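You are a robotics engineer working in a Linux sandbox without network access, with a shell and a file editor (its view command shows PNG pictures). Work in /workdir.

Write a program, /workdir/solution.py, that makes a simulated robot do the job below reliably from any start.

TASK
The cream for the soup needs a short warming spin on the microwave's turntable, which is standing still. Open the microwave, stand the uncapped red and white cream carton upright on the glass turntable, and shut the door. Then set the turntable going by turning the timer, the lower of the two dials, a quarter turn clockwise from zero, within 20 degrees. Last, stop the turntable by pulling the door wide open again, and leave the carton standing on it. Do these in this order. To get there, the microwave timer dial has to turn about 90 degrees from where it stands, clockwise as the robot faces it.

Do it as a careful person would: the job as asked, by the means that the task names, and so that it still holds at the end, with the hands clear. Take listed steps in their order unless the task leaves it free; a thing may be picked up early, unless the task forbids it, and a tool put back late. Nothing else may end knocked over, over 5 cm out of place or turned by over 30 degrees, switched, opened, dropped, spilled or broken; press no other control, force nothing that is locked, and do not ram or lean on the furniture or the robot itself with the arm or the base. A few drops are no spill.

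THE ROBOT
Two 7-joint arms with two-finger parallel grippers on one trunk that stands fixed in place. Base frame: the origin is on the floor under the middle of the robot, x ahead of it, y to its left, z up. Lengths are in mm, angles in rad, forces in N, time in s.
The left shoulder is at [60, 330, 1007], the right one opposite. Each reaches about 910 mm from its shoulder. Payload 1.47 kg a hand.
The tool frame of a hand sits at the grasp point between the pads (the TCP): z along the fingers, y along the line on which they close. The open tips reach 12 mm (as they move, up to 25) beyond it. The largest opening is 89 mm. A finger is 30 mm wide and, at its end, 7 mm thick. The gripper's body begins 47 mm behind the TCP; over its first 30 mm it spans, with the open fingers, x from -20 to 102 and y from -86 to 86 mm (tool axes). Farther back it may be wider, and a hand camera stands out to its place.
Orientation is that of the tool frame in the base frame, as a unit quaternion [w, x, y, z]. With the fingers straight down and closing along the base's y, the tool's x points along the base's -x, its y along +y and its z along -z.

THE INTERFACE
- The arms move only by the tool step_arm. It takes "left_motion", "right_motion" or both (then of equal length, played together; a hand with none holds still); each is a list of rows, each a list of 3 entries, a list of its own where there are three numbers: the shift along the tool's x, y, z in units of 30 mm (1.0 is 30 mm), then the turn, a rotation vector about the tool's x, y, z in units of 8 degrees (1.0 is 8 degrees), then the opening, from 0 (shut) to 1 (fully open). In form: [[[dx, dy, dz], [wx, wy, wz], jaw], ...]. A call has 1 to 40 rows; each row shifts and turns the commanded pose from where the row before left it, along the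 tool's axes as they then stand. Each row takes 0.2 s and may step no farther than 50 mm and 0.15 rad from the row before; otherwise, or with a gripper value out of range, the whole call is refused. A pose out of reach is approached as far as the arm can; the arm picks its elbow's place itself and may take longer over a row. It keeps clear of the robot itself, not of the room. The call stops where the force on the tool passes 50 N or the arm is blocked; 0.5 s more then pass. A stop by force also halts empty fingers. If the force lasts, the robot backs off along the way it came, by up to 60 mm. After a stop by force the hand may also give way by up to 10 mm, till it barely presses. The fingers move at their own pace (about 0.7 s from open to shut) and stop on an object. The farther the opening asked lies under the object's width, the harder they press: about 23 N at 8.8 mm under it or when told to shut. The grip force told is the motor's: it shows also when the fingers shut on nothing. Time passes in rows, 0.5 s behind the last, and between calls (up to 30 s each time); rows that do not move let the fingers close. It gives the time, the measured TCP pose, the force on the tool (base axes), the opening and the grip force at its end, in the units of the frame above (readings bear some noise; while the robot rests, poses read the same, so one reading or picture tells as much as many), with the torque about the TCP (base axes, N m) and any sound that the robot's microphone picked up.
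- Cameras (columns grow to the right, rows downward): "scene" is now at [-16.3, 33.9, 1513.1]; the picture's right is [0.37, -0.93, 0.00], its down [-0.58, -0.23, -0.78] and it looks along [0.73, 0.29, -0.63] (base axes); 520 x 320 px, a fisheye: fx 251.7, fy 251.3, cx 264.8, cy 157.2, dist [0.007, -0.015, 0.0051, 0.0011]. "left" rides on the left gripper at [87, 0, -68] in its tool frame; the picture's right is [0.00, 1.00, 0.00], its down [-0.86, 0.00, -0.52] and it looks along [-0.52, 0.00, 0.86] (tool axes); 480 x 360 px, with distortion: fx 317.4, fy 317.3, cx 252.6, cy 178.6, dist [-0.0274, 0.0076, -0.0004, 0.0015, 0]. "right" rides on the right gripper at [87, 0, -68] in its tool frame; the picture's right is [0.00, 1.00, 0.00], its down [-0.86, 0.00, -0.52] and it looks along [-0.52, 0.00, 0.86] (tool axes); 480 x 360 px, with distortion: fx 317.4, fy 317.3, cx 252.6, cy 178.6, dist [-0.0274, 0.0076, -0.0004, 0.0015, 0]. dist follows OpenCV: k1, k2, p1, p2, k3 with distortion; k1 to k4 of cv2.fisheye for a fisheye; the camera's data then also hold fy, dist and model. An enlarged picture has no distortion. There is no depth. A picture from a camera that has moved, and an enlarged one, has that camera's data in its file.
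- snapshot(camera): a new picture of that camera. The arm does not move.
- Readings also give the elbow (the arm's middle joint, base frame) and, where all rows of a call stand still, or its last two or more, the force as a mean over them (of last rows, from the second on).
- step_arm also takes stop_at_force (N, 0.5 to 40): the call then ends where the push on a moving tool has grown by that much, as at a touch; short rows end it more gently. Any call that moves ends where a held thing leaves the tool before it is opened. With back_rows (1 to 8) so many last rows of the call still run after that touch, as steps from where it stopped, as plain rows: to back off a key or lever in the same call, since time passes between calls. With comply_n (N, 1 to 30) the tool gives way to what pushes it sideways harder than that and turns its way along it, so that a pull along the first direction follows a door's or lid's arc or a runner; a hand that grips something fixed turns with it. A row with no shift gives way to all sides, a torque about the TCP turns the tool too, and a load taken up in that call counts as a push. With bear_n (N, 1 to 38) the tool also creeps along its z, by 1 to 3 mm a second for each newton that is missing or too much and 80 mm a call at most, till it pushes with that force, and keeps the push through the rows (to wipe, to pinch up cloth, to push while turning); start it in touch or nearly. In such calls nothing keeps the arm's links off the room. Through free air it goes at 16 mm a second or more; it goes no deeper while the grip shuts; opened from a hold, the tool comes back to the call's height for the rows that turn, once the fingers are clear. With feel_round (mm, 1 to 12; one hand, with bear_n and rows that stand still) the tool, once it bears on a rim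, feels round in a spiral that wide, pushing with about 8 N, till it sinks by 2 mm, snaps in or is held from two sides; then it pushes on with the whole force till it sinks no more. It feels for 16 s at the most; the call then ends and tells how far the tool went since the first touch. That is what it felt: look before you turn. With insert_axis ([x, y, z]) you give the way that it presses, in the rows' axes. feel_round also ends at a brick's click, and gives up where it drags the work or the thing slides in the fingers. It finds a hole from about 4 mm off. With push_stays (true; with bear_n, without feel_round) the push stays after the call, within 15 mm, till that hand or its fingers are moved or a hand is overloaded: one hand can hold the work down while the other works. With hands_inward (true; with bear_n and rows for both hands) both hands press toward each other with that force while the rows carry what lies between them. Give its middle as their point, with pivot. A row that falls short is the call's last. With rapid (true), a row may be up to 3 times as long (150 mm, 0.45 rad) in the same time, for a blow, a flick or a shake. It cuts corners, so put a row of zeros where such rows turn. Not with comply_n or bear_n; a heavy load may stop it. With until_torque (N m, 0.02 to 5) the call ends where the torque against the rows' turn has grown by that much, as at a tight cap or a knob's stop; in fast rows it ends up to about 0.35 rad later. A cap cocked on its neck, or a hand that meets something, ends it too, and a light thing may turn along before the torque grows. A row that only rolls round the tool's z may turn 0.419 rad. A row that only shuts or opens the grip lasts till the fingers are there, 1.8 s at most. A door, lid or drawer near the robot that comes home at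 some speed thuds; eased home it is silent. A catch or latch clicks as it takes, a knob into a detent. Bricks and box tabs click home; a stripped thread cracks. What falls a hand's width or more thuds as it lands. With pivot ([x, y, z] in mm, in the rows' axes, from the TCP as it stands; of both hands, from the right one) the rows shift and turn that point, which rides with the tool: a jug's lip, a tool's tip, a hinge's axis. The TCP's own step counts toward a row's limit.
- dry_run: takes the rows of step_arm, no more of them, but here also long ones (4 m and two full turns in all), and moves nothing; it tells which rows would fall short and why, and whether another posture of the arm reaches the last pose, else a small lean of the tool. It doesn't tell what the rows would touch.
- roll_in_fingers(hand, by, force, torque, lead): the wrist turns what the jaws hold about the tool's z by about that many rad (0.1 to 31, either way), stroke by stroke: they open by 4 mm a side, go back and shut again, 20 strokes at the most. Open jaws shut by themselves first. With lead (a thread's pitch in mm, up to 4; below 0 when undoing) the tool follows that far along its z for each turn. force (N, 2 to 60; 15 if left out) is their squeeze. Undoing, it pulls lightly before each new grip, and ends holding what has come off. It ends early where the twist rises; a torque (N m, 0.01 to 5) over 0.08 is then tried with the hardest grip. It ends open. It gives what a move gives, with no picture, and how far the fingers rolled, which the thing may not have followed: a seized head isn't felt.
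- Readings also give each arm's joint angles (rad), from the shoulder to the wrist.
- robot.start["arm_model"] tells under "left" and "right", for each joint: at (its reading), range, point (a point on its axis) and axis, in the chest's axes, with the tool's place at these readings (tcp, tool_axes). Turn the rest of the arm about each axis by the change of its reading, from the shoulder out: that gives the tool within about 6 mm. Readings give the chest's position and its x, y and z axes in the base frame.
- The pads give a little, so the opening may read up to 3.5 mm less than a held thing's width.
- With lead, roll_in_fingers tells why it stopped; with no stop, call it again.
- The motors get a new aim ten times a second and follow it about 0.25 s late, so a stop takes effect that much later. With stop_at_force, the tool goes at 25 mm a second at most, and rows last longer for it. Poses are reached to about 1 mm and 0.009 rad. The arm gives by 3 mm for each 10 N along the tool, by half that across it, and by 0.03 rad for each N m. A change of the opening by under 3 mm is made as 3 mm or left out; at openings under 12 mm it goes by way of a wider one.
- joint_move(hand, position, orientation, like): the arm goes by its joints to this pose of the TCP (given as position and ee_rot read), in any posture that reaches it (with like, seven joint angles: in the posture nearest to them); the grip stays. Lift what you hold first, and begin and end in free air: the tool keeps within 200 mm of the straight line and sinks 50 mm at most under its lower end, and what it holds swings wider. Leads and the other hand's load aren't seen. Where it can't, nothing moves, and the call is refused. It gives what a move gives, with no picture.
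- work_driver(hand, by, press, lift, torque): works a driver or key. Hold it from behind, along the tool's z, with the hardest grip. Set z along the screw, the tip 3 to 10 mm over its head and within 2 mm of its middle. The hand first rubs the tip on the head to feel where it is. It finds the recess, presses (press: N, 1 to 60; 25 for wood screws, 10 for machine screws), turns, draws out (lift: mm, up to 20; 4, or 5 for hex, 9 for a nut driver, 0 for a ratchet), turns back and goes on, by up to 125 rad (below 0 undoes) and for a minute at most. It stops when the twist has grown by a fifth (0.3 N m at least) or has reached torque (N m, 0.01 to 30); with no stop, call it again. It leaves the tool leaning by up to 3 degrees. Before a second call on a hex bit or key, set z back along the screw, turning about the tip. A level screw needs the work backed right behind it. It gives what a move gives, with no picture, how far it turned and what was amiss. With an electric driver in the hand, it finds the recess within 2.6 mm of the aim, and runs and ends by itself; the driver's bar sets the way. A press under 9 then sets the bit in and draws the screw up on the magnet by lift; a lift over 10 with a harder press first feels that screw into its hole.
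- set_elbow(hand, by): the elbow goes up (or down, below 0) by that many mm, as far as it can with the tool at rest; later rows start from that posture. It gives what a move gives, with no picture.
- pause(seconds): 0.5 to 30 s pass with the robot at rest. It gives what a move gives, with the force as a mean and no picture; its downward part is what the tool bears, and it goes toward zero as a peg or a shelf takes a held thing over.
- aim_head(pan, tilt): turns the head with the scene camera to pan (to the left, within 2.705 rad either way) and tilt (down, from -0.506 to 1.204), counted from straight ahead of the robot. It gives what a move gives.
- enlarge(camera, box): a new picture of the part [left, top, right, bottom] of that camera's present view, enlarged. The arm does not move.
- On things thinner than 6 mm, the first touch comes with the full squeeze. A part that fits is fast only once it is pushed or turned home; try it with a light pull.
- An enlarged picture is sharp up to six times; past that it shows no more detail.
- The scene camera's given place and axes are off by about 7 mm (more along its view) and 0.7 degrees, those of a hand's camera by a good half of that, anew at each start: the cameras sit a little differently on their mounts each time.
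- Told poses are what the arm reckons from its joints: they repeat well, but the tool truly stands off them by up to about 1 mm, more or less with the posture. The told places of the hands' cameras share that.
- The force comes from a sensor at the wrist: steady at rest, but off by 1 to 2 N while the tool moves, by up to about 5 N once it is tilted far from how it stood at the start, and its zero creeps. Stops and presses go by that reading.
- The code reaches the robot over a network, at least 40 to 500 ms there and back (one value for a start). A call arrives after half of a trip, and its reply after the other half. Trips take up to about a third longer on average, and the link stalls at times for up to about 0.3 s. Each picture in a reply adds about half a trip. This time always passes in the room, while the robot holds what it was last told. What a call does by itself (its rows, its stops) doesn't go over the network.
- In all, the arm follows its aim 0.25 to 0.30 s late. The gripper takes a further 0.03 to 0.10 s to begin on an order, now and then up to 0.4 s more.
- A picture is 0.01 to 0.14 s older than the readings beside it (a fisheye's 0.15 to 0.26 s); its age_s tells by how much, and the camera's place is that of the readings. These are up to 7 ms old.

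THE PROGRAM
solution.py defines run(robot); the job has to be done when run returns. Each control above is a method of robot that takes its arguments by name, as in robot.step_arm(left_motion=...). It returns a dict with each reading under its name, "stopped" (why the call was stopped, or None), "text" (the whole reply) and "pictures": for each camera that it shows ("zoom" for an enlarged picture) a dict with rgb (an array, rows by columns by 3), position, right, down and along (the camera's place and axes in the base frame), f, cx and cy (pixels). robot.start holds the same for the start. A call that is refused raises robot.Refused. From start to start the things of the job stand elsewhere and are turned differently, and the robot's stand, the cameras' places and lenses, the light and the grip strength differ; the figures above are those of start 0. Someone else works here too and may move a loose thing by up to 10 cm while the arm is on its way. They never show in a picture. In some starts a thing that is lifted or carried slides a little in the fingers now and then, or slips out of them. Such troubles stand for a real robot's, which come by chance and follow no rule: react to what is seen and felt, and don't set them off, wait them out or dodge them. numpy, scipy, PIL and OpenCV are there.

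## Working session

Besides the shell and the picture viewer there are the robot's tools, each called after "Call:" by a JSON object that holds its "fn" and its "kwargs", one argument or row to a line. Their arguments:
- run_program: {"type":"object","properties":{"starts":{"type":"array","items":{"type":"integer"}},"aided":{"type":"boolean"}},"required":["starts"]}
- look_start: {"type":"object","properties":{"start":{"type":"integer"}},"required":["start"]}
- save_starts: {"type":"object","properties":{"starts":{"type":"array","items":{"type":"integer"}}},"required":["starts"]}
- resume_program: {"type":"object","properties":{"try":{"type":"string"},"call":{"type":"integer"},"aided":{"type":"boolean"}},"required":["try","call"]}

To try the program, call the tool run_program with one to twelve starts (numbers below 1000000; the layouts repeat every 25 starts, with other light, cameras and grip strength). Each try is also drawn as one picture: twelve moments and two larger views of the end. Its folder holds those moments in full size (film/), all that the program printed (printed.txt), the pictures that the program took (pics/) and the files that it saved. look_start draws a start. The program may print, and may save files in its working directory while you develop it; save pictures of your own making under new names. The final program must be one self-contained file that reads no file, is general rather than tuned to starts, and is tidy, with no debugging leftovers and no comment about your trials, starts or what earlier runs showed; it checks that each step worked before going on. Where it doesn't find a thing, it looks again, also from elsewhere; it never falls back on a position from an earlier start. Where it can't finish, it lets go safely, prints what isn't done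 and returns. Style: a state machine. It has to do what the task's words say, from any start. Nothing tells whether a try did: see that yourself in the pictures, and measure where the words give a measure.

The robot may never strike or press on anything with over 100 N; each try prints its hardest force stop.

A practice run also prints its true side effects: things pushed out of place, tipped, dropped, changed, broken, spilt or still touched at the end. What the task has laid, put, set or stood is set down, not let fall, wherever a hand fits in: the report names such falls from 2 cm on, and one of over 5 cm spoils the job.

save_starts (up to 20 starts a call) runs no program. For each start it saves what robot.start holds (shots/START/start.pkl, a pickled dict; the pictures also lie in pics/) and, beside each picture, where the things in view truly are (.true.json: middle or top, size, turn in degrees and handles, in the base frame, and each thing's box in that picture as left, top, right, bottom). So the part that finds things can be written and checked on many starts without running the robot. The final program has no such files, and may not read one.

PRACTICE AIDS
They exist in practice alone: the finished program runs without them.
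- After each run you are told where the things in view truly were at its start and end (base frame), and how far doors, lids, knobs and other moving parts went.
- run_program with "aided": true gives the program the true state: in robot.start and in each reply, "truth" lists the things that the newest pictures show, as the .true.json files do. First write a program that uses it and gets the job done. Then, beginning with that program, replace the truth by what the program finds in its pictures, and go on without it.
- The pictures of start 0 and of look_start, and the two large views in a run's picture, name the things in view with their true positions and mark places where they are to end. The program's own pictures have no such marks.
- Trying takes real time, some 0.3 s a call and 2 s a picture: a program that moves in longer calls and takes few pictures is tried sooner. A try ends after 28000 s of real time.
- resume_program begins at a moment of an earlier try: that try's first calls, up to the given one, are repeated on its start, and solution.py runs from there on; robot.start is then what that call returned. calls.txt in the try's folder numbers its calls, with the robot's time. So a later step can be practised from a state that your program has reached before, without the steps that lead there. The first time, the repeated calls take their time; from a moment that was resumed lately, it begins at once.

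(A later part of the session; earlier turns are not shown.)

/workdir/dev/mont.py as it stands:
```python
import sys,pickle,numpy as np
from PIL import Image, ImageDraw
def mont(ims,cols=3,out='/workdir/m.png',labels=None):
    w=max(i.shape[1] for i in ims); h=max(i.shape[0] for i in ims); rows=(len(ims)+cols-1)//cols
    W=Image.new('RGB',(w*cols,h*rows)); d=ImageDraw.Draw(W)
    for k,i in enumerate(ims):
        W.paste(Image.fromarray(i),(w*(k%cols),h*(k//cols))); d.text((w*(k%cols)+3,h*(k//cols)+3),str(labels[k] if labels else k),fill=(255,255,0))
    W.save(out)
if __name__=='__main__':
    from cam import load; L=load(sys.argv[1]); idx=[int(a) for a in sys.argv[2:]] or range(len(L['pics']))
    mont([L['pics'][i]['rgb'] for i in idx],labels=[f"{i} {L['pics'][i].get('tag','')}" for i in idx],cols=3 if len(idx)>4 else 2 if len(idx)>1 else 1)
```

```bash
cd /workdir; cat dev/p3_eyes.py
```

```text
# ---------------------------------------------------------------- pictures

class View:
    """A picture with its camera, and the balls of the robot that may stand in its way.

    error is how far the camera sits off its told place: a shift and a turn in the axes of its mount.
    """

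    def __init__(self, picture, camera, mount, error, balls):
        self.picture, self.camera, self.mount, self.error, self.balls = picture, camera, mount, error, balls
        red, green, blue = picture["rgb"].astype(np.float32).transpose(2, 0, 1)
        self.grey = (red + green + blue) / 3
        # Wood and lamplight have more green than blue; the carton's red has not.
        hue = (red - green - 0.8 * np.maximum(green - blue, 0)) / (red + green + 20)
        self.redness = np.clip((hue - 0.07) / 0.16, 0, 1)

    @property
    def position(self):
        return self.picture["position"] + self.mount @ self.error[:3]

    def pixels(self, points, error=None):
        """Columns and rows at which base-frame points show."""
        picture, error = self.picture, self.error if error is None else error
        rays = points - (picture["position"] + self.mount @ error[:3])
        x, y, z = np.moveaxis(rays @ (from_rotvec(self.mount @ error[3:]) @ camera_axes(picture)), -1, 0)
        k = picture.get("dist")
        if picture.get("model") == "fisheye":
            aside = np.hypot(x, y) + 1e-9
            angle = np.arctan2(aside, z)
            scale = angle * np.polyval([k[3], k[2], k[1], k[0], 1], np.minimum(angle * angle, 2)) / aside
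            u, v = x * scale, y * scale
        else:
            u, v = x / np.maximum(z, 1e-3), y / np.maximum(z, 1e-3)
            if k is not None:
                square = np.minimum(u * u + v * v, 4)
                scale = np.polyval([k[4], k[1], k[0], 1], square)
                u, v = (u * scale + 2 * k[2] * u * v + k[3] * (square + 2 * u * u),
                        v * scale + 2 * k[3] * u * v + k[2] * (square + 2 * v * v))
        return np.stack([picture["cx"] + picture["f"] * u, picture["cy"] + picture.get("fy", picture["f"]) * v], -1)

    def shows(self, points, mind_robot=True):
        """Which of the points (n, 3) lie in the picture, and not behind the robot."""
        pixels, rays, balls = self.pixels(points), points - self.position, self.balls - self.position
        length = np.linalg.norm(rays, axis=1, keepdims=True)
        depth = rays / length @ balls.T
        aside, radius = (balls ** 2).sum(1) - depth ** 2, np.tile(BALL_RADIUS, 2)
        hidden = mind_robot & (aside < radius ** 2) & (depth > radius) & (depth < length)
        return ((pixels > 2) & (pixels < np.array(self.grey.shape[::-1]) - 3)).all(1) & ~hidden.any(1)

    def look_through(self, corners):
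        """Leave out of the redness all that is not seen through an opening."""
        opening = np.zeros(self.redness.shape, np.uint8)
        cv2.fillConvexPoly(opening, np.clip(self.pixels(corners), -9999, 9999).astype(np.int32), 1)
        self.redness[opening == 0] = np.nan


def camera_axes(picture):
    return np.array([picture[axis] for axis in ("right", "down", "along")]).T


def read(image, pixels):
    """An image's values between its pixels; NaN outside it."""
    return map_coordinates(image, [pixels[..., 1], pixels[..., 0]], order=1, cval=np.nan)


def grid(*axes):
    return np.stack(np.meshgrid(*axes, indexing="ij"), -1).reshape(-1, len(axes))


def place_points(points, poses):
    """Points (m, 3) of a thing at each of the poses (n, 4: x, y, z, yaw): (n, m, 3)."""
    return points @ turn(2, poses[:, 3]).transpose(0, 2, 1) + poses[:, None, :3]


# ---------------------------------------------------------------- seeing the oven

@dataclass
class Edges:
    """Points on straight edges, the way along each edge, and the way to its bright side."""
    points: np.ndarray
    along: np.ndarray
    bright: np.ndarray
    groove: bool = False

    @classmethod
    def of(cls, *lines, groove=False):
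        """From lines (start, end, way to the bright side, number of points)."""
        rows = [(point, unit(np.subtract(end, start)), bright)
                for start, end, bright, count in lines for point in np.linspace(start, end, count)]
        return cls(*np.array(rows, float).transpose(1, 0, 2), groove)

    def moved(self, axes, shift):
        return Edges(self.points @ axes.T + shift, self.along @ axes.T, self.bright @ axes.T, self.groove)


WINDOW = Edges.of(((1, -43, 70), (1, -43, 216), (0, 1, 0), 14),
                  ((1, -288, 70), (1, -288, 216), (0, -1, 0), 14),
                  ((1, -52, 61.4), (1, -280, 61.4), (0, 0, -1), 18),
                  ((1, -52, 224.4), (1, -280, 224.4), (0, 0, 1), 18))
FOOT = Edges.of(((1, -15, 14), (1, -330, 14), (0, 0, 1), 14), ((1, -355, 14.5), (1, -445, 14.5), (0, 0, 1), 8))
DOOR_GAP = Edges.of(((2, -344.4, 26), (2, -344.4, 256), (0, 1, 0), 18), groove=True)
DOOR_TOP = Edges.of(((2, -30, 265), (2, -335, 265), (1, 0, 0), 16), ((29, -30, 265), (29, -335, 265), (-1, 0, 0), 16),
                    ((2, -343, 265), (29, -343, 265), (0, 1, 0), 4))
MOUTH = np.array([[30, -27, 41], [30, -333, 41], [30, -333, CEILING - 2], [30, -27, CEILING - 2]])
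# The outline of the open fingers as the hand's camera sees it, in the tool frame.
FINGERS = Edges.of(*(line for side in (-1, 1) for line in (
    ((10, 44.5 * side, 11.5), (-11, 44.5 * side, 11.5), (0, 0, 1), 8),
    ((-14.7, 44.5 * side, 7), (-14.7, 44.5 * side, -22), (-1, 0, 0), 8),
    ((15, 47.5 * side, 11.3), (15, 50.5 * side, 11.3), (0, 0, 1), 3),
    ((15, 52 * side, 9), (15, 52 * side, -3), (0, side, 0), 5),
    ((15, 53.1 * side, -12), (15, 53.1 * side, -28), (0, side, 0), 5))))
# How far the cameras may sit off their told places.
MOUNT_PLAY = {"scene": np.array([4, 4, 7, 0.4 * DEG, 0.4 * DEG, 0.4 * DEG]),
              **{hand: np.array([2.5, 2.5, 5, 0.25 * DEG, 0.25 * DEG, 0.25 * DEG]) for hand in HANDS}}


@dataclass
class Trace:
    """Where a view shows some edges. The points are in the oven frame or, for fingers, the base frame."""
    view: View
    points: np.ndarray
    pixels: np.ndarray
    across: np.ndarray
    sought: int
    on_oven: bool

    def misses(self, oven, error=None):
        """How far each edge is seen from where it is expected, in steps of its usual scatter."""
        points, scatter = (oven.outer(self.points), 2.0) if self.on_oven else (self.points, 0.6)
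        return ((self.view.pixels(points, error) - self.pixels) * self.across).sum(1) / scatter


def trace(view, edges, oven, reach):
    """Look for edges up to reach mm from where they are expected; without an oven they are the fingers'."""
    on_oven = oven is not None
    placed = edges.moved(oven.axes, oven.at) if on_oven else edges
    sought = np.all([view.shows(placed.points + side * placed.bright, on_oven) for side in (-4, 4)], 0)
    at, beside, ahead = (view.pixels((placed.points + way)[sought]) for way in (0, placed.bright, placed.along))
    along = unit(ahead - at)
    normal = along[:, ::-1] * [1, -1]
    scale = ((beside - at) * normal).sum(1, keepdims=True)
    normal, scale = normal * np.sign(scale), np.clip(np.abs(scale), 0.1, 10)
    limit = scale * reach + 1
    span = int(limit.max(initial=1)) + 4
    steps = np.arange(-span, span + 0.1, 0.5)
    lines = at[:, None] + steps[:, None] * normal[:, None]
    profile = np.mean([read(view.grey, lines + side * along[:, None]) for side in range(-2, 3)], 0)
    profile = gaussian_filter1d(profile, 1.5, axis=1)
    near, far = ([np.roll(profile, shift, 1) for shift in (-width, width)] for width in (2, 6))
    contrast = np.minimum(*far) - profile if edges.groove else near[0] - near[1]
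    strength = np.where(np.abs(steps) <= limit, np.nan_to_num(contrast / (np.maximum(*far) + 10)), 0)
    best = 1 + np.argmax((strength * (1 - 0.3 * (steps / limit) ** 2))[:, 1:-1], 1)
    before, peak, after = (strength[np.arange(len(best)), best + i] for i in (-1, 0, 1))
    offset = steps[best] + np.clip(0.25 * (after - before) / (2 * peak - before - after + 1e-6), -0.5, 0.5)
    found = (peak > 0.08) & (before > 0) & (after > 0)
    return Trace(view, edges.points[sought][found], (at + offset[:, None] * normal)[found],
                 (normal / scale)[found], int(sought.sum()), on_oven)


def adjust(traces, oven, errors, tolerance):
    """The oven's place and the cameras' errors that explain the traces best."""
    usual = np.r_[oven.at[:2], WORKTOP, oven.yaw, np.zeros(6 * len(errors))]
    play = np.r_[100, 100, 15, 0.3, np.concatenate([MOUNT_PLAY[camera] for camera in errors])]

    def unpack(x):
        values = usual + play * x
        return Place(values[:3], values[3]), dict(zip(errors, values[4:].reshape(-1, 6)))

    def misses(x):
        place, guess = unpack(x)
        return np.concatenate([found.misses(place, guess[found.view.camera]) for found in traces])

    x = (np.r_[oven.at, oven.yaw, np.concatenate(list(errors.values()))] - usual) / play
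    for _ in range(5):
        miss = misses(x)
        slope = np.array([(misses(x + step) - miss) / 1e-4 for step in 1e-4 * np.eye(len(x))])
        weighted = slope / (1 + (miss / tolerance) ** 2)
        x -= np.linalg.solve(weighted @ slope.T + np.eye(len(x)), weighted @ miss + x)
    return unpack(x)


def oven_guesses(view, count=6):
    """The likeliest places of an oven on the worktop that faces the robot: a dark window in a light frame."""
    inside, outside = (WINDOW.points[2::4] + side * WINDOW.bright[2::4] for side in (-17, 17))
    middle = WINDOW.points.mean(0) * [1, 1, 0]
    places = grid(np.arange(300, 1000, 14.0), np.arange(-800, 800, 14.0), [WORKTOP])
    level, found = np.log(cv2.GaussianBlur(view.grey, (0, 0), 1) + 10), []
    for yaw in np.arange(-75, 76, 7.5) * DEG:
        poses = np.c_[places - turn(2, yaw) @ middle, np.full(len(places), yaw)]
        poses = poses[(poses[:, :3] - view.position) @ heading(yaw) > 200]
        dark, light = (read(level, view.pixels(place_points(points, poses))) for points in (inside, outside))
        contrast = np.nan_to_num(np.clip(light - dark, -0.5, 0.8))
        found.append(np.c_[poses, contrast.mean(1) - 0.5 * np.nan_to_num(light.std(1), nan=1)])
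    found, guesses = np.concatenate(found), []
    for _ in range(count):
        best = found[found[:, 4].argmax()]
        guesses.append(Place(best[:3], best[3]))
        found = found[np.linalg.norm(found[:, :2] - best[:2], axis=1) > 40]
    return guesses


def door_scores(view, oven, angles):
    """How well a door at each of the angles shows: its window from outside or inside, and its light top."""
    poses = np.c_[np.tile(oven.at, (len(angles), 1)), oven.yaw - angles]
    camera = rotate(turn(2, angles), oven.inner(view.position))
    level, scores = np.log(cv2.GaussianBlur(view.grey, (0, 0), 1.2) + 10), 0
    for edges, shown, full in ((WINDOW, camera[:, 0] < -80, 0.7), (DOOR_TOP, camera[:, 2] > 330, 0.4),
                               (WINDOW.moved(np.eye(3), [28, 0, 0]), camera[:, 0] > 110, 0.7)):
        contrast = 0
        for width in (-9, -4, 4, 9):
            points = place_points(edges.points + width * edges.bright, poses)
            contrast = contrast + np.sign(width) / 2 * read(level, view.pixels(points))
        scores = scores + shown * np.nan_to_num(np.clip(contrast / full, -1, 1) - 0.2).mean(1)
    return scores


def ridge_angle(view, oven):
    """The clockwise turn of the timer's ridge from upright (-45 to 135 degrees), and how clearly it shows."""
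    angles, across, along = np.arange(-45, 135) * DEG, np.arange(-9, 9.1, 0.5), np.arange(-13, 13.1)
    points = grid([-RIDGE], across, along) @ turn(0, angles).transpose(0, 2, 1) + TIMER
    level = read(cv2.GaussianBlur(view.grey, (0, 0), 1), view.pixels(oven.outer(points)))
    profiles = level.reshape(len(angles), len(across), len(along)).mean(2)
    sharpness = np.nan_to_num((np.diff(profiles) ** 2).sum(1))
    return angles[sharpness.argmax()], sharpness.max() / (np.median(sharpness) + 1e-6)


# ---------------------------------------------------------------- seeing the carton

def red_outlines():
    """Points on the outlines of the carton's red areas, the way into the red, and the normal of the face."""
    top = CARTON_TOP
    lines = (((27.8, -26.5, top), (27.8, 26.5, top), (-1, 0, 0), UP, 6),            # top
             ((-27.8, 26.5, top), (27.8, 26.5, top), (0, -1, 0), UP, 6),
             ((27.8, -27, top), (27.8, 0, 94), (0, 1, 1), (1, 0, 0), 5),            # ear
             ((27.8, 27, top), (27.8, 0, 94), (0, -1, 1), (1, 0, 0), 5),
             ((-26, 27, 54), (26, 27, 54), (0, 0, -1), (0, 1, 0), 4),               # band at the foot
             ((-26, 27, 1), (26, 27, 1), (0, 0, 1), (0, 1, 0), 4),
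             ((26, 27, 1), (26, 27, 54), (-1, 0, 0), (0, 1, 0), 4),
             ((-26, 27, 1), (-26, 27, 21), (1, 0, 0), (0, 1, 0), 2),
             ((10, 27, 21), (10, 27, 52), (1, 0, 0), (0, 1, 0), 2))
    rows = [(point, unit(np.array(inward)), normal) for start, end, inward, normal, count in lines
            for point in np.linspace(start, end, 2 * count + 1)[1::2]]
    rows += [(16.5 * way + (top + 1) * UP, way, UP) for way in heading(np.arange(6) * np.pi / 6)]   # spout
    rows = np.array(rows, float)
    return np.r_[rows, rows * [-1, -1, 1]].transpose(1, 0, 2)


RED_POINTS, RED_INWARD, RED_NORMAL = red_outlines()
OVER_EAR = (np.abs(RED_POINTS[:, 0]) > 27) & (RED_NORMAL[:, 2] > 0)


def carton_fit(view, at, axes, blur):
    """How well cartons at these poses explain the red in a view: a score, and the share of outline seen."""
    rays = (view.position - at)[:, None] @ axes - RED_POINTS
    facing = (rays * RED_NORMAL).sum(2) > 0.17 * np.linalg.norm(rays, axis=2)
    facing &= ~(OVER_EAR & ((rays * RED_INWARD).sum(2) < 0))
    contrast = 0
    for width in (blur / 2, blur, -blur / 2, -blur):
        points = (RED_POINTS + width * RED_INWARD) @ axes.transpose(0, 2, 1) + at[:, None]
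        contrast = contrast + np.sign(width) / 2 * read(view.redness, view.pixels(points))
    counts = facing & np.isfinite(contrast)
    total = np.where(counts, contrast, 0).sum(1)
    return total - 0.15 * counts.sum(1), total / np.maximum(counts.sum(1), 12)


def climb(score, start, steps):
    """Pattern search for the best score(values, blur), with steps and blur that shrink together."""
    pattern = grid(*[(0, -1, 1)] * len(start)) * steps
    for size in (1, 0.6, 0.35, 0.2, 0.1):
        for _ in range(6):
            values = start + size * pattern
            best = np.argmax(score(values, max(1.0, 5 * size)))
            start = values[best]
            if not best:
                break
    return start


def standing_cartons(view, feet, count=1):
    """The likeliest upright cartons with their foot near one of the given points: (Place, share seen)."""
    def fit(poses, blur):
        return carton_fit(view, poses[:, :3], turn(2, poses[:, 3]), blur)

    if len(feet) > 400:
        ring = CARTON_TOP * UP + 22 * heading(np.arange(8) * np.pi / 4)
        red = np.nan_to_num(read(view.redness, view.pixels(feet[:, None] + ring))).mean(1)
        feet = feet[np.argsort(-red)[:400]]
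    poses = np.concatenate([np.c_[feet, np.full(len(feet), yaw)] for yaw in np.arange(0, 180, 15) * DEG])
    scores, found = fit(poses, 6)[0], []
    for _ in range(count + 2):
        guess = poses[scores.argmax()]
        pose = climb(lambda values, blur: fit(values, blur)[0], guess, np.array([3, 3, 0.5, 6 * DEG]))
        score, share = fit(pose[None], 2.5)
        found.append((score[0], Place(pose[:3], pose[3]), share[0]))
        near = np.linalg.norm(poses[:, :2] - guess[:2], axis=1) < 25
        scores[near & (np.abs(wrap(poses[:, 3] - guess[3], np.pi)) < 50 * DEG)] = -np.inf
    return [(place, share) for _, place, share in sorted(found, key=lambda entry: -entry[0])[:count]]


def carton_sag(view, pads, across, carton):
    """How much lower than at the given Place a carton between the pads reaches, and the share of it seen."""
    def poses(values):
        lean = from_rotvec(values[:, :1] * across)
        slid = values[:, 1:] @ np.array([np.cross(across, UP), UP, across])
        return pads + lean @ (carton.at - pads) + slid, lean @ carton.axes

    def score(values, blur):
        return carton_fit(view, *poses(values), blur)[0]

    guesses = grid(np.arange(-20, 21, 5) * DEG, np.arange(-12, 13, 4), np.arange(-20, 5, 4), [0])
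    values = climb(score, guesses[score(guesses, 5).argmax()], np.array([3 * DEG, 2, 2, 1]))[None]
    foot, axes = poses(values)
    sag = carton.at[2] - foot[0, 2] + CARTON_HALF * abs(np.sin(values[0, 0]))
    return sag, carton_fit(view, foot, axes, 2.5)[1][0]


# ---------------------------------------------------------------- the eyes

class Eyes:
    """Takes pictures, and keeps what they tell of the oven's place and of the cameras' errors.

    The carton's place goes in and out in the oven frame.
    """
    COUNTER = grid(np.arange(-260, 150, 5), np.arange(-520, 450, 5), [0])
    TURNTABLE = PLATE + grid(np.arange(-72, 73, 8), np.arange(-72, 73, 8), [0])

    def __init__(self, rig):
        self.rig, self.oven, self.traces = rig, None, []
        self.errors = {camera: np.zeros(6) for camera in MOUNT_PLAY}
        pictures = rig.robot.start["pictures"]
        self.head = pictures["scene"]["position"]
        self.open_fingers = {}
        for hand in HANDS:
            (position, axes), mount = rig.pose(hand), camera_axes(pictures[hand])
            self.open_fingers[hand] = FINGERS.moved(mount.T @ axes, (position - pictures[hand]["position"]) @ mount)

    def look(self, camera):
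        """A new view. A hand's camera is set right by its open fingers, once they show well."""
        picture, balls = self.rig.snapshot(camera), np.concatenate([self.rig.balls(hand) for hand in HANDS])
        view = View(picture, camera, camera_axes(picture), self.errors[camera], balls)
        if self.oven and camera in self.open_fingers and self.rig.gap(camera) > FULL_GAP - 0.6:
            fingers = self.open_fingers[camera].moved(view.mount, picture["position"])
            if self.learn(view, (8, 3, 1.5), fingers):
                del self.open_fingers[camera]
        return view

    def zoom(self, view, middle, half):
        """An enlarged view of a box in the oven frame."""
        pixels = view.pixels(self.oven.outer(middle + grid(*[(-1, 1)] * 3) * half))
        size = np.array(view.grey.shape[::-1])
        low = np.clip(pixels.min(0), 0, size - 30)
        picture = self.rig.enlarge(view.camera, [*low, *np.clip(pixels.max(0), low + 30, size)])
        return View(picture, view.camera, view.mount, view.error, view.balls)

    def face(self, point):
        """Turn the head to a point of the oven frame, and look."""
        x, y, z = self.oven.outer(point) - self.head
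        self.rig.aim_head(np.arctan2(y, x), np.arctan2(-z, np.hypot(x, y)))
        return self.look("scene")

    def fit(self, view, oven, reaches, fingers=None):
        """Fit the oven's front (or the fingers) in a view, along with all that was traced before.

        Returns the oven, the cameras' errors, the new traces, and how many of their points agree.
        """
        errors = {camera: error.copy() for camera, error in self.errors.items()}
        trial = View(view.picture, view.camera, view.mount, errors[view.camera], view.balls)
        for reach in reaches:
            new = ([trace(trial, fingers, None, reach)] if fingers else
                   [trace(trial, edges, oven, reach) for edges in (WINDOW, FOOT, DOOR_GAP)])
            oven, errors = adjust(self.traces + new, oven, errors, reach / (3 if fingers else 8))
            trial.error = errors[view.camera]
        return oven, errors, new, sum(int((np.abs(found.misses(oven)) < 1).sum()) for found in new)

    def learn(self, view, reaches, fingers=None):
        """Take over the fit of a view, if most of the edges that it should show agree."""
        oven, errors, new, agree = self.fit(view, self.oven, reaches, fingers)
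        if agree < max(30, 0.75 * sum(found.sought for found in new)):
            return False
        self.oven, self.traces = oven, self.traces + new
        for camera, error in errors.items():
            self.errors[camera][:] = error
        return True

    def find_oven(self):
        for pan, tilt in ((0, 0.6), (-0.6, 0.6), (0.6, 0.6), (-0.3, 0.4), (0.3, 0.8), (-1.1, 0.6), (1.1, 0.6)):
            self.rig.aim_head(pan, tilt)
            view = self.look("scene")
            fits = [self.fit(view, guess, (30, 12, 6)) for guess in oven_guesses(view)]
            self.oven, *_, agree = max(fits, key=lambda fit: fit[-1])
            if agree > 40 and self.learn(self.zoom(self.face([0, -100, 100]), [0, -227, 140], [10, 280, 170]),
                                         (30, 12, 4)):
                return
        self.oven = None
        raise Trouble("the microwave was not found")

    def measure_oven(self, hand):
        """Better the oven's place by a hand's view of its shut front."""
        return self.learn(self.look(hand), (25, 10, 4))

    def door_angle(self):
        angles = np.arange(0, 105) * DEG
        for point in ([0, -100, 100], [-200, 0, 200], [-100, -300, 200]):
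            scores = door_scores(self.zoom(self.face(point), [-150, -150, 140], [200, 230, 140]), self.oven, angles)
            best = angles[scores.argmax()]
            if scores.max() > max(0.2, scores[np.abs(angles - best) > 10 * DEG].max() + 0.1):
                return best
        raise Trouble("the door was not seen clearly")

    def timer_angle(self, camera):
        """The timer's turn from zero, or None where it does not show clearly."""
        view = self.look(camera)
        angle, clarity = ridge_angle(self.zoom(view, TIMER - [15, 0, 0], [15, 40, 40]), self.oven)
        return angle if clarity > 7 else None

    def carton_at(self, view, feet, least):
        place, share = standing_cartons(view, self.oven.outer(feet))[0]
        place = place.seen_from(self.oven)
        if share < least or abs(place.at[2] - feet[0, 2]) > 9:
            return None
        return Place(np.r_[place.at[:2], feet[0, 2]], place.yaw)

    def carton_near(self, view, at, reach):
        """The carton that stands within reach of a place, or None."""
        around = np.arange(-reach, reach + 1, 5)
        return self.carton_at(view, at + grid(around, around, [0]), 0.45)

    def carton_on_counter(self, view):
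        for guess, share in standing_cartons(view, self.oven.outer(self.COUNTER), 3):
            at = self.oven.inner(guess.at) * [1, 1, 0]
            carton = share > 0.12 and self.carton_near(self.zoom(view, at + 70 * UP, [65, 65, 75]), at, 45)
            if carton:
                return carton
        return None

    def carton_on_turntable(self, view):
        view = self.zoom(view, PLATE + 70 * UP, [90, 110, 80])
        view.look_through(self.oven.outer(MOUTH))
        return self.carton_at(view, self.TURNTABLE, 0.4)

    def sag(self, hand, carton):
        """How far the carton in a hand reaches below its expected Place (base frame), or None if it is not seen."""
        pads, axes = self.rig.pose(hand)
        sag, share = carton_sag(self.look(hand), pads, axes[:, 1], carton)
        return sag if share > 0.25 else None
```

```bash
cd /workdir; cat dev/p5_job.py; cat dev/rp.py dev/sg.py dev/sl.py dev/e6.py
```

```text
# ---------------------------------------------------------------- the job

# A posture of either arm that is clear of the worktop and out of the head's view.
REST = np.array([1.03, -0.83, -0.47, 1.37, -0.56, 2.46, -2.19])
# Places beside the door's sweep where the carton can wait for the door to be opened.
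SPOTS = np.array([[-175.0, -365, 0], [-135, -385, 0], [-185, -410, 0], [-110, -420, 0]])
SHUT, WIDE = 3 * DEG, 85 * DEG
# The timer runs back slowly, so it is set a little past the quarter turn.
TIMER_SETTING = 96 * DEG
BAR_WIDTH, DIAL_WIDTH, CARTON_WIDTH = 12.0, 41.0, 2 * CARTON_HALF
# Margins of a plan that end the search for it, and that still allow it.
GOOD, USABLE = 0.85, 0.3


class Job:
    """The state machine: each state is a method that returns the next one.

    Every step ends in check, which looks at what has been reached and picks the step to follow.
    A step that meets trouble ends in let_go.
    """

    def __init__(self, robot):
        self.rig = Rig(robot)
        self.eyes = Eyes(self.rig)
        self.rng = np.random.default_rng(0)
        self.plans = {}
        self.door, self.carton, self.spot = 0.0, None, None
        self.measured = self.loaded = self.timed = self.done = False
        # The plan in hand, and the poses by which a carried carton would go back to the counter.
        self.current, self.way_back = None, []

    def run(self):
        state, failures = self.find_oven, Counter()
        for _ in range(50):
            try:
                state = state()
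            except Trouble as trouble:
                print(f"Trouble in {state.__name__}: {trouble}")
                failures[state.__name__] += 1
                state = self.let_go if max(failures.values()) < 5 else None
            if state is None:
                break
        if not self.done:
            self.give_up()

    # ------------------------------------------------------------ states

    def find_oven(self):
        for hand in HANDS:
            self.rig.shift(hand, max(0, WORKTOP + 360 - self.rig.pose(hand)[0][2]) * UP)
        self.rest()
        self.eyes.find_oven()
        for hand in HANDS:
            self.eyes.look(hand)
        return self.check

    def check(self):
        self.rest()
        seen = self.eyes.door_angle()
        if abs(seen - self.door) > SHUT or self.door > SHUT >= seen:
            self.door = seen
        if not self.loaded or self.door > WIDE:
            self.find_carton()
        if not self.measured:
            return self.measure_oven
        if self.timed:
            return self.finish if self.door > WIDE else self.open_door
        if self.loaded:
            return self.set_timer if self.door <= SHUT else self.shut_door
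        if self.door > WIDE:
            return self.load_carton
        parked = self.spot is not None and np.linalg.norm(self.carton.at - self.spot.at) < 20
        return self.open_door if parked else self.shift_carton

    def measure_oven(self):
        plan = self.begin(self.plan(ViewPath([0, -225, 140]), HANDS[::-1]))
        first = self.eyes.measure_oven(plan.hand)
        self.rig.move(plan.hand, self.poses("pass"), stride=45)
        self.measured = self.eyes.measure_oven(plan.hand) or first
        if not self.measured:
            raise Trouble("the hand's camera did not see the oven's front")
        self.current = None
        return self.shift_carton

    def shift_carton(self):
        """Move the carton to a spot from which it can be loaded once the door is open."""
        plan = None
        for at in SPOTS:
            loading = self.plan(LoadPath(Place(at, None)), ["right"], door=OPENING, carton=None)
            if loading:
                self.spot = Place(at, loading.choice[0])
                plan = self.plan(ShiftPath(self.carton, self.spot), HANDS)
            if plan:
                break
        hand = self.begin(plan).hand
        self.approach("reach", (0, 1, 2))
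        self.rig.move(hand, self.poses("reach")[-1:], stride=20)
        grip = self.take_carton()
        sag = 0.0
        for leg in ("carry 0", "carry 1", "carry 2"):
            self.rig.move(hand, self.poses(leg, raised=sag), stride=20, swing=0.08)
            sag = self.check_hold(grip, 12)
        self.set_down(0, sag)
        self.rig.grip(hand, FULL_GAP)
        self.rig.move(hand, self.poses("leave", raised=sag)[1:])
        self.carton, self.current = self.spot, None
        return self.check

    def open_door(self):
        hand = self.begin(self.plan(DoorPath(self.door, OPENING), HANDS)).hand
        if self.door == 0:
            self.eyes.measure_oven(hand)
        if not self.loaded:
            self.expect_carton(self.eyes.carton_on_counter(self.eyes.look("scene")) or self.carton)
        self.rig.creep(hand, self.poses("reach"))
        self.rig.grip(hand, 0)
        swing = self.poses("swing")
        self.swing_door(swing[:2], 10)
        self.swing_door(swing[2:], 22)
        self.door = OPENING
        self.rig.grip(hand, DoorPath.GAP)
        self.rig.move(hand, self.poses("leave"))
        self.current = None
        return self.check

    def load_carton(self):
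        plan = self.plan(LoadPath(self.carton), HANDS[::-1])
        if plan is None:
            return self.shift_carton
        hand = self.begin(plan).hand
        self.approach("descend", (0, 2, 3))
        self.rig.move(hand, self.poses("reach"), stride=15)
        grip = self.take_carton()
        sag = 0.0
        for leg in ("carry 0", "carry 1"):
            self.way_back = self.poses(leg)[:1] + self.way_back
            self.rig.move(hand, self.poses(leg, raised=sag), stride=18, swing=0.08)
            sag = self.check_hold(grip, 8)
        self.way_back = self.poses("enter")[:1] + self.way_back
        self.rig.creep(hand, self.poses("enter", raised=min(sag + 2, 6)))
        self.set_down(PLATE[2], self.check_hold(grip, 14))
        self.way_back = []
        self.rig.grip(hand, LoadPath.INNER_GAP)
        self.rig.move(hand, self.poses("leave", raised=min(sag, 6))[1:], stride=15)
        self.rig.move(hand, self.poses("exit"), stride=25, gap=LoadPath.SLIM_GAP)
        self.carton, self.current = Place(PLATE, 0.0), None
        return self.check

    def shut_door(self):
        hand = self.begin(self.plan(DoorPath(self.door, 0.0), HANDS)).hand
        self.rig.creep(hand, self.poses("reach"))
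        self.rig.grip(hand, 0)
        *swing, (position, axes) = self.poses("swing")
        self.swing_door(swing, 22)
        home = position + 12 * heading(self.eyes.oven.yaw), axes
        if not self.rig.move(hand, [home], stride=4, touch=12, slack=20):
            raise Trouble("the door did not come home")
        self.door = 0.0
        self.rig.grip(hand, DoorPath.GAP)
        self.rig.move(hand, self.poses("leave")[1:])
        self.current = None
        return self.check

    def set_timer(self):
        plan = self.begin(self.plan(DialPath(TIMER_SETTING), HANDS[::-1]))
        plan.path = DialPath(TIMER_SETTING - self.read_timer(plan.hand))
        self.rig.creep(plan.hand, self.poses("reach"))
        self.rig.grip(plan.hand, 0)
        if not self.rig.holds(plan.hand, DIAL_WIDTH):
            raise Trouble("the fingers missed the timer")
        self.rig.move(plan.hand, self.poses("turn"))
        self.rig.grip(plan.hand, DialPath.GAP)
        self.rig.move(plan.hand, self.poses("leave"))
        self.current = None
        self.timed = abs(self.read_timer(plan.hand) - TIMER_SETTING) < 10 * DEG
        if not self.timed:
            raise Trouble("the timer did not turn as far as the hand")
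        return self.check

    def finish(self):
        self.done = self.loaded
        if self.done:
            print("Done: the carton has had its spin, and stands on the turntable behind the open door.")
        return None

    def let_go(self):
        """Put down what the working hand holds, open it and draw it back; then look again."""
        self.release()
        return self.check if self.eyes.oven else self.find_oven

    def give_up(self):
        for step in (self.release, self.rest):
            try:
                step()
            except Trouble as trouble:
                print(f"Trouble in {step.__name__}: {trouble}")
        steps = {"stand the carton on the turntable": self.loaded, "shut the door and set the timer": self.timed,
                 "pull the door wide open again": self.timed and self.door > WIDE}
        print("Not done: " + "; ".join(step for step, done in steps.items() if not done) + ".")

    # ------------------------------------------------------------ getting about

    def room(self, hand, resting=True):
        other = HANDS[hand == "left"]
        balls = self.rig.arms[other].balls(REST, FULL_GAP)[0] if resting else self.rig.balls(other)
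        return Room(self.eyes.oven, self.door, self.carton, balls)

    def plan(self, path, hands, **changes):
        """The best plan found for a path, or None. The last plan of its kind is tried first."""
        last, best = self.plans.pop(type(path), None), None
        attempts = [(last.hand, 1, last)] if last else []
        for hand, effort, around in attempts + [(hand, effort, None) for effort in (1, 2) for hand in hands]:
            plan = search(self.rig.arms[hand], replace(self.room(hand), **changes), path, self.rig.joints(hand),
                          self.rng, effort, around)
            if plan and (best is None or plan.score > best.score):
                best = plan
            if best and best.margin > (np.clip(around.margin - 0.1, 0.6, GOOD) if around else GOOD):
                break
        if best is None or best.margin < USABLE:
            return None
        self.plans[type(path)] = best
        return best

    def travel(self, hand, goal):
        """Take an arm to a posture. Where it keeps choosing another one for the same pose, that has to do."""
        rig = self.rig
        for attempt in range(8):
            way = route(rig.arms[hand], self.room(hand, resting=False), rig.joints(hand), goal, rig.gap(hand), self.rng)
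            if way and all(rig.swing_joints(hand, *piece) for piece in zip(way, way[1:])):
                return
            if attempt and rig.stands_at(hand, goal):
                return
        raise Trouble(f"the {hand} arm found no free way")

    def rest(self, hands=HANDS):
        for hand in hands:
            if not self.rig.stands_at(hand, REST):
                self.travel(hand, REST)

    def begin(self, plan):
        """Bring a hand to the start of its plan, and make that plan the one in hand."""
        if plan is None:
            raise Trouble("no clear path was found")
        hand, legs = plan.hand, plan.legs()
        del self.plans[type(plan.path)]
        self.rest([HANDS[hand == "left"]])
        self.travel(hand, plan.first)
        (margin,), _ = follow(plan.arm, self.room(hand), legs, self.rig.joints(hand)[None], 0)
        if margin < min(0.7 * plan.margin, 0.6):
            raise Trouble("the posture that the arm has taken leaves too little room")
        if not self.rig.reaches(hand, [pose for leg in legs.values() for pose in leg.poses(self.eyes.oven)]):
            raise Trouble("the arm would fall short of its path")
        self.rig.grip(hand, plan.path.GAP)
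        self.plans[type(plan.path)] = self.current = plan
        return plan

    def poses(self, leg, raised=0.0):
        """A leg of the plan in hand, in the base frame."""
        return [(position + raised * UP, axes) for position, axes in self.current.legs()[leg].poses(self.eyes.oven)]

    def release(self):
        """Break off the plan in hand: stand a held carton on the counter, open the fingers, draw back."""
        plan, way_back, rig = self.current, self.way_back, self.rig
        if plan is None:
            return
        self.way_back = []
        hand, at_carton = plan.hand, isinstance(plan.path, (ShiftPath, LoadPath))
        if at_carton and rig.holds(hand, CARTON_WIDTH):
            if way_back:
                rig.move(hand, [(position + 5 * UP, axes) for position, axes in way_back], stride=15, swing=0.08)
            self.set_down(0, 20)
        self.current = None
        position, axes = rig.told[hand]
        back = -65 * unit(axes[:, 2] * [1, 1, 0])
        if isinstance(plan.path, LoadPath) and self.eyes.oven.inner(position)[0] > -30:
            rig.grip(hand, LoadPath.INNER_GAP)
            rig.shift(hand, back, stride=15)
            if self.eyes.oven.inner(position + back)[0] > -40:
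                rig.move(hand, plan.legs()["exit"].poses(self.eyes.oven)[-1:], stride=15, gap=LoadPath.SLIM_GAP)
        else:
            rig.grip(hand, plan.path.GAP)
            rig.shift(hand, 110 * UP if at_carton else back, stride=15)

    # ------------------------------------------------------------ the carton, the door and the timer

    def find_carton(self):
        """Look for the carton with the head, from several sides, and then with a hand."""
        self.carton = None
        for view in self.carton_views():
            on_turntable = self.door > WIDE and self.eyes.carton_on_turntable(view)
            self.carton = on_turntable or self.eyes.carton_on_counter(view)
            if self.carton:
                self.loaded = bool(on_turntable)
                return
        self.loaded = False
        raise Trouble("no upright carton was found")

    def carton_views(self):
        for point in ([0, -100, 100], [-100, 250, 60], [-100, -400, 60]):
            yield self.eyes.face(point)
        for point in [PLATE + 70 * UP] * (self.door > WIDE) + [[-100, -350, 120], [-80, 200, 120]]:
            plan = self.plan(ViewPath(point), HANDS)
            if plan:
                self.begin(plan)
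                self.current = None
                yield self.eyes.look(plan.hand)

    def expect_carton(self, seen):
        """Follow small corrections of the carton's place; a larger one needs a new plan."""
        if seen is None:
            raise Trouble("the carton is no longer where it was")
        moved, turned = np.linalg.norm(seen.at - self.carton.at), wrap(seen.yaw - self.carton.yaw, np.pi / 2)
        self.carton = seen
        if moved > 15 or abs(turned) > 12 * DEG:
            raise Trouble(f"the carton stands {moved:.0f} mm and {abs(turned) / DEG:.0f} degrees from where it was")

    def approach(self, leg, steps):
        """Go through these steps of a leg, and look at the carton at each."""
        plan = self.current
        for step in steps:
            self.rig.move(plan.hand, [self.poses(leg)[step]])
            self.expect_carton(self.eyes.carton_near(self.eyes.look(plan.hand), self.carton.at, 120))
            plan.path.carton = self.carton

    def take_carton(self):
        """Grip the carton. Returns its Place as seen from the hand's upright frame."""
        hand = self.current.hand
        self.rig.grip(hand, 0)
        if not self.rig.holds(hand, CARTON_WIDTH):
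            raise Trouble("the fingers missed the carton")
        return self.carton.placed_in(self.eyes.oven).seen_from(self.hand_frame())

    def hand_frame(self):
        position, axes = self.rig.pose(self.current.hand)
        return Place(position, np.arctan2(axes[1, 1], axes[0, 1]))

    def check_hold(self, grip, most):
        """How far the carton has sunk in the fingers since it was gripped."""
        hand = self.current.hand
        sag = self.eyes.sag(hand, grip.placed_in(self.hand_frame())) if self.rig.holds(hand, CARTON_WIDTH) else None
        if sag is None or sag > most:
            raise Trouble("the carton has slipped in the fingers")
        return max(sag, 0.0)

    def set_down(self, floor, sag):
        """Lower the carton till it is felt to stand on a floor at that height."""
        hand = self.current.hand
        standing = self.eyes.oven.at[2] + floor + self.current.path.HEIGHT
        for _ in range(3):
            touched = self.rig.shift(hand, (standing - 8 - self.rig.told[hand][0][2]) * UP, stride=2.5, touch=4)
            if not touched or self.rig.pose(hand)[0][2] < standing + sag + 5:
                return

    def swing_door(self, poses, stride):
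        hand = self.current.hand
        if self.rig.holds(hand, BAR_WIDTH):
            self.rig.move(hand, poses, stride=stride, slack=20)
        if not self.rig.holds(hand, BAR_WIDTH):
            raise Trouble("the handle is not in the fingers")

    def read_timer(self, hand):
        for camera in (hand, "scene"):
            angle = self.eyes.timer_angle(camera)
            if angle is not None:
                return angle
        raise Trouble("the timer was not seen clearly")


def run(robot):
    Job(robot).run()
import sys,glob,pickle,json,re; sys.path.insert(0,'/workdir/dev')
import numpy as np
from cam import load
from mont import mont
exec(''.join(open('/workdir/dev/%s.py'%n).read() for n in('p1_geom','p2_plan','p4_rig','p3_eyes')))
np.set_printoptions(precision=2,suppress=True,linewidth=200)
def pose(st,h):
    w,x,y,z=st[h+'_ee_rot']; return np.array(st[h+'_position']),Rotation.from_quat([x,y,z,w]).as_matrix()
class FakeRobot: pass
def setup(d):
    L=load(d); r=FakeRobot(); r.start=dict(L['start']); r.start['pictures']={c:{k:np.array(v) if isinstance(v,list) else v for k,v in json.load(open(f'{d}/pics/000_{c}.json')).items()} for c in('scene','left','right')}
    rig=Rig(r); eyes=Eyes(rig)
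    def view(i):
        p=L['pics'][i]; rig.now=p['state']; j=i
        while L['pics'][j].get('box') is not None: j-=1
        return View(p,p['cam'],camera_axes(L['pics'][j]),eyes.errors[p['cam']],np.concatenate([rig.balls(h) for h in HANDS]))
    return L,rig,eyes,view
def draw(v,sets,k=1):
    im=cv2.resize(np.ascontiguousarray(v.picture['rgb']),None,fx=k,fy=k,interpolation=cv2.INTER_CUBIC)
    for uv,col in sets:
        for u in uv:
            if np.isfinite(u).all() and np.abs(u).max()<3000: cv2.circle(im,(int((u[0]*k+(k-1)/2)*16),int((u[1]*k+(k-1)/2)*16)),20,col,-1,cv2.LINE_AA,4)
    return im
import sys,glob,pickle; sys.path.insert(0,'/workdir/dev'); sys.path.insert(0,'/workdir')
import numpy as np, re
from cam import load
exec(''.join(open('/workdir/dev/%s.py'%n).read() for n in('p1_geom','p2_plan','p4_rig','p3_eyes')))
np.set_printoptions(precision=1,suppress=True,linewidth=200)
_climb=climb
def climb(*a):
    global last; last=_climb(*a); return last
def pose(st,h):
    w,x,y,z=st[h+'_ee_rot']; return np.array(st[h+'_position']),Rotation.from_quat([x,y,z,w]).as_matrix()
def frame(p,R): return Place(p,np.arctan2(R[1,1],R[0,1]))
for d in sorted(glob.glob('runs/'+sys.argv[1])):
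    L=load(d); print(d); txt=open(d+'/debug.txt').read().split('\n'); grip=None
    for line in txt:
        m=re.search(r'standing_cartons #(\d+) \[\[\(\[(.*?)\] (.*?)\)',line)
        if m: seen=Place(np.array(m[2].split(),float),float(m[3])*DEG); seen.at[2]=L['oven_est'][0][2]; t=float(line.split()[0]); grip=None
        m=re.search(r'carton_sag #(\d+)',line)
        if m:
            p=L['pics'][int(m[1])]; h=p['cam']
            if grip is None:
                st=next(r for c,kw,r in L['log'] if r['clock']>t and c=='step_arm' and h+'_motion' in kw and kw[h+'_motion'][-1][2]==0); grip=seen.seen_from(frame(*pose(st,h))); f0=np.array(st[h+'_ft_force'])
            v=View(p,h,camera_axes(p),L['errors'][h],np.zeros((2*len(BALL_RADIUS),3))); P,R=pose(p['state'],h)
            s=carton_sag(v,P,R[:,1],grip.placed_in(frame(P,R)))
            print('  ',p['tag'][:5],m[1],'sag %.1f share %.2f lean %.0f'%(*s,last[0]/DEG),last[1:],'F',np.array(p['state'][h+'_ft_force'])-f0,'grip',p['state'][h+'_finger_force'],p['state'][h+'_finger_gap'])
import sys; sys.path.insert(0,'/workdir/dev')
from cam import load
from mont import mont
ims=[];lab=[]
for a in sys.argv[1:]:
    d,idx=a.split(':'); L=load('runs/'+d)
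    for i in idx.split(','): ims.append(L['pics'][int(i)]['rgb']); lab.append(d+' '+i+' '+L['pics'][int(i)]['tag'])
mont(ims,cols=3,labels=lab)

REST = np.array([1.03, -0.83, -0.47, 1.37, -0.56, 2.46, -2.19])
def null(arm,q):
    e=1e-4; P,R=arm.tool(q); Q=q+e*np.eye(7); P2,R2=arm.tool(Q)
    J=np.c_[(P2-P)/300,[to_rotvec(r@R[0].T) for r in R2]].T/e
    return np.linalg.svd(J)[2][-1]
def run(robot):
    rig=Rig(robot); h='right'; arm=rig.arms[h]
    np.set_printoptions(precision=2,suppress=True,linewidth=200)
    def nudge(like,tag='  jm'):
        p,a=rig.pose(h); x,y,z,w=Rotation.from_matrix(a).as_quat().tolist(); t=rig.now['clock']
        try: r=rig.call('joint_move',hand=h,position=p.tolist(),orientation=[w,x,y,z],like=like.tolist()); s=r['stopped']
        except Trouble as e: s=str(e)
        rig.told[h]=rig.pose(h)
        print(tag,'%.2f'%np.abs(rig.joints(h)-like).max(),like,rig.joints(h),np.array(rig.now[h+'_elbow']).round(),'%.1f'%(rig.now['clock']-t),s or '')
    def glide(goal):
        q=rig.joints(h); Q=np.linspace(q,goal,int(np.abs(goal-q).sum()/0.15)+2)[1:]; P,R=arm.tool(Q); t=rig.now['clock']
        for p,r in zip(P,R): q=arm.solve(q[None],p[None],r[None],3)[0][0]
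        s=''
        try: rig.move(h,list(zip(P,R)),stride=48,swing=0.145)
        except Trouble as e: s=str(e)
        print('glide','off goal %.2f off model %.2f'%(np.abs(rig.joints(h)-goal).max(),np.abs(rig.joints(h)-q).max()),goal,rig.joints(h),np.array(rig.now[h+'_elbow']).round(),'%.1f'%(rig.now['clock']-t),s)
    def elbow(by):
        t=rig.now['clock']; r=rig.call('set_elbow',hand=h,by=by); print('  elbow',by,rig.joints(h),np.array(rig.now[h+'_elbow']).round(),'%.1f'%(rig.now['clock']-t),r['stopped'] or '')
    rig.shift(h,80*UP); glide(REST); nudge(REST)
    for g in ([0.44,-0.77,-0.45,1.72,-1.1,1.93,-2.05],[0.34,-0.94,-0.41,1.97,-1.33,1.23,-1.76],[0.38,-1.06,-0.27,2.02,1.05,0.82,-0.81],[0.84,-1.21,0.06,1.71,-0.82,1.66,-1.41]):
        g=np.array(g); glide(g); elbow(-20); elbow(20); elbow(20); elbow(-20); nudge(g); nudge(g)
        if np.abs(rig.joints(h)-g).max()>1: nudge(g)
        p,a=arm.tool(REST); x,y,z,w=Rotation.from_matrix(a[0]).as_quat().tolist()
        rig.call('joint_move',hand=h,position=p[0].tolist(),orientation=[w,x,y,z],like=REST.tolist()); rig.told[h]=rig.pose(h); nudge(REST,'rest')
```

```bash
cd /workdir; ls runs shots | head -120; cat dev/cam.py | head -40; cat dev/fc.py; for d in runs/009_start* runs/010_start*; do echo $d; grep -h "fingers" $d/debug.txt | head -6; done
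```

```text
runs:
003_start0
004_start0
005_start0
006_start0
007_start0
008_start11
008_start12
008_start13
008_start14
008_start2
008_start20
008_start3
008_start9
009_start0
009_start11
010_start1
010_start10
010_start12
010_start15
010_start19
010_start2
010_start20
010_start4
010_start5
010_start6
010_start7
010_start8
011_start0
012_start0

shots:
0
1
10
11
12
13
14
15
16
17
18
19
2
20
21
22
23
24
3
4
5
6
7
8
9
import numpy as np, cv2, pickle
from PIL import Image
def project(p,X):
    d=np.asarray(X,float)-p['position']; x=d@p['right']; y=d@p['down']; z=d@p['along']
    m=p.get('model')
    if m=='fisheye':
        r=np.hypot(x,y)+1e-9; t=np.arctan2(r,z); k=p['dist']; t2=t*t
        s=t*(1+t2*(k[0]+t2*(k[1]+t2*(k[2]+t2*k[3]))))/r; u,v=x*s,y*s
    else:
        u,v=x/z,y/z
        if m=='radial':
            k=p['dist']; r2=u*u+v*v; s=1+r2*(k[0]+r2*(k[1]+r2*k[4]))
            u,v=u*s+2*k[2]*u*v+k[3]*(r2+2*u*u),v*s+k[2]*(r2+2*v*v)+2*k[3]*u*v
    return np.stack([p['cx']+p['f']*u,p['cy']+p.get('fy',p['f'])*v],-1)
def ray(p,u,v):
    x=(u-p['cx'])/p['f']; y=(v-p['cy'])/p.get('fy',p['f'])
    if p.get('model')=='radial':
        x,y=cv2.undistortPoints(np.array([[[x,y]]],float),np.eye(3),np.array(p['dist'],float))[0,0]
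    d=p['along']+x*p['right']+y*p['down']; return d/np.linalg.norm(d)
def tri(obs):
    A=np.zeros((3,3)); b=np.zeros(3)
    for p,u,v in obs:
        d=ray(p,u,v); M=np.eye(3)-np.outer(d,d); A+=M; b+=M@p['position']
    X=np.linalg.solve(A,b); return X,[np.round(project(p,X)-[u,v],1) for p,u,v in obs]
def rect(p,o,eu,ev,w,h,s=1):
    U,V=np.meshgrid(np.arange(int(w*s))/s,np.arange(int(h*s))/s)
    uv=project(p,np.array(o)+U[...,None]*np.array(eu)+V[...,None]*np.array(ev)).astype(np.float32)
    return cv2.remap(p['rgb'],uv[...,0],uv[...,1],cv2.INTER_CUBIC)
def load(d):
    L=pickle.load(open(d+'/log.pkl','rb'))
    for p in L['pics']:
        if 'png' in p: p['rgb']=cv2.imdecode(p.pop('png'),1)
    return L
import sys,glob,pickle; sys.path.insert(0,'/workdir/dev')
import numpy as np
from cam import load
from mont import mont
exec(''.join(open('/workdir/dev/%s.py'%n).read() for n in('p1_geom','p2_plan','p4_rig','p3_eyes')))
np.set_printoptions(precision=2,suppress=True,linewidth=200)
def pose(st,h):
    w,x,y,z=st[h+'_ee_rot']; return np.array(st[h+'_position']),Rotation.from_quat([x,y,z,w]).as_matrix()
for d in ('runs/010_start6','runs/010_start7'):
    L=load(d); ims=[]
    for i in (3,4):
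        p=L['pics'][i]; h=p['cam']; P,R=pose(p['state'],h); M=camera_axes(p)
        print(d,h,(p['position']-P)@R,(R.T@M).round(3).tolist(),p['f'],p['cx'],p['cy'],p['state'][h+'_finger_gap'])
        import json; j=json.load(open(d+'/pics/000_%s.json'%h)); P0,R0=pose(L['start'],h); print('   start',(np.array(j['position'])-P0)@R0, L['start'][h+'_finger_gap'])
runs/009_start0
  11.7     learn #3 True left fingers ([653.  270.5 905.9] 0.8) [-3.97  5.78 -2.27 -0.1  -0.09  0.  ]
  11.7     learn #4 True right fingers ([653.  270.5 905.9] 0.8) [ 0.82  1.82 -1.39 -0.07  0.14  0.19]
runs/009_start11
  24.0     learn #3 True left fingers ([ 569.6 -346.7  912.2] -44.5) [-3.51 -4.65 -0.85  0.1  -0.04  0.15]
  24.0     learn #4 True right fingers ([ 569.6 -346.7  912.2] -44.5) [ 1.48 -1.57 -1.1   0.    0.09  0.09]
runs/010_start1
  13.3     learn #3 True left fingers ([642.9 200.1 915.9] -0.8) [-3.08  0.14  3.37 -0.01 -0.06  0.04]
  13.3     learn #4 True right fingers ([642.9 200.1 915.9] -0.8) [-4.59 -0.53 -5.36  0.02 -0.14  0.12]
runs/010_start10
  12.3     learn #3 True left fingers ([596.4 161.9 915.1] 0.6) [-2.4  -0.56 -4.27  0.01 -0.08  0.06]
  12.3     learn #4 True right fingers ([596.4 161.9 915.1] 0.6) [ 3.39 -1.1   9.57  0.01  0.11  0.04]
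  54.1 PRINT Trouble in shift_carton: the carton has slipped in the fingers
  90.4 PRINT Trouble in shift_carton: the carton has slipped in the fingers
runs/010_start12
  20.6     learn #3 True left fingers ([ 608.3 -327.5  911.1] -45.2) [-2.34 -1.8  -5.65  0.06  0.03  0.19]
  20.6     learn #4 True right fingers ([ 608.3 -327.5  911.1] -45.2) [1.29 0.34 9.83 0.   0.02 0.02]
runs/010_start15
  10.9     learn #3 True left fingers ([652.8 106.  913.7] 0.9) [-0.43 -3.75 -1.33  0.07  0.04 -0.03]
  10.9     learn #4 True right fingers ([652.8 106.  913.7] 0.9) [-0.78 -2.77  6.91  0.04  0.02 -0.02]
runs/010_start19
  11.6     learn #3 True left fingers ([ 585.3 -341.2  911.1] -44.8) [-1.78  1.48 -0.54 -0.02 -0.08 -0.11]
  11.6     learn #4 True right fingers ([ 585.3 -341.2  911.1] -44.8) [-1.81 -1.24  3.26  0.02 -0.07  0.07]
runs/010_start2
  14.8     learn #3 True left fingers ([640.9 219.5 908.2] 0.7) [ 1.62  0.91 -8.57  0.02 -0.02 -0.27]
  14.8     learn #4 True right fingers ([640.9 219.5 908.2] 0.7) [-1.15 -0.8   3.9   0.02 -0.01  0.1 ]
runs/010_start20
  19.7     learn #3 True left fingers ([ 578.2 -351.9  916.4] -44.8) [-3.38  0.04  0.8   0.02 -0.06  0.02]
  19.7     learn #4 True right fingers ([ 578.2 -351.9  916.4] -44.8) [ 3.24  2.47 -9.63 -0.08  0.18 -0.07]
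  58.2 PRINT Trouble in shift_carton: the carton has slipped in the fingers
runs/010_start4
  10.0     learn #3 True left fingers ([650.9 103.6 906.2] -1.1) [ 1.73  3.7  -2.   -0.06 -0.02 -0.49]
  10.0     learn #4 True right fingers ([650.9 103.6 906.2] -1.1) [-0.49  0.29  0.32 -0.02 -0.04 -0.  ]
runs/010_start5
  11.6     learn #3 True left fingers ([650.6 100.  919.7] 0.0) [ 0.76  0.37 -6.52  0.02 -0.08 -0.19]
  11.6     learn #4 True right fingers ([650.6 100.  919.7] 0.0) [ 1.24  1.17  2.7  -0.03  0.05  0.13]
runs/010_start6
   9.0     learn #3 False left fingers ([603.8 213.7 919.1] 0.6) [0. 0. 0. 0. 0. 0.]
   9.0     learn #4 False right fingers ([603.8 213.7 919.1] 0.6) [0. 0. 0. 0. 0. 0.]
  17.8     learn #9 False right fingers ([603.8 213.7 919.1] 0.6) [0. 0. 0. 0. 0. 0.]
  20.1     learn #10 False right fingers ([599.  207.2 918.7] 0.1) [ 0.55  0.76  4.03 -0.03  0.09 -0.04]
  35.9     learn #11 False left fingers ([602.1 209.3 917.5] 0.2) [0. 0. 0. 0. 0. 0.]
  37.5     learn #12 False left fingers ([602.1 209.3 917.5] 0.2) [0. 0. 0. 0. 0. 0.]
runs/010_start7
  10.3     learn #3 True left fingers ([647.1 206.9 910.6] 0.3) [-2.79  0.93  2.47 -0.02 -0.07 -0.12]
  10.3     learn #4 True right fingers ([647.1 206.9 910.6] 0.3) [ 2.07 -3.35 -1.07  0.05  0.11  0.19]
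runs/010_start8
  10.8     learn #3 True left fingers ([608.  209.7 912.7] -0.2) [ 1.05 -4.81 -2.74  0.11  0.12  0.24]
  10.8     learn #4 True right fingers ([608.  209.7 912.7] -0.2) [ 0.92 -0.58 -2.05  0.    0.02 -0.17]
  51.5 PRINT Trouble in shift_carton: the carton has slipped in the fingers
```

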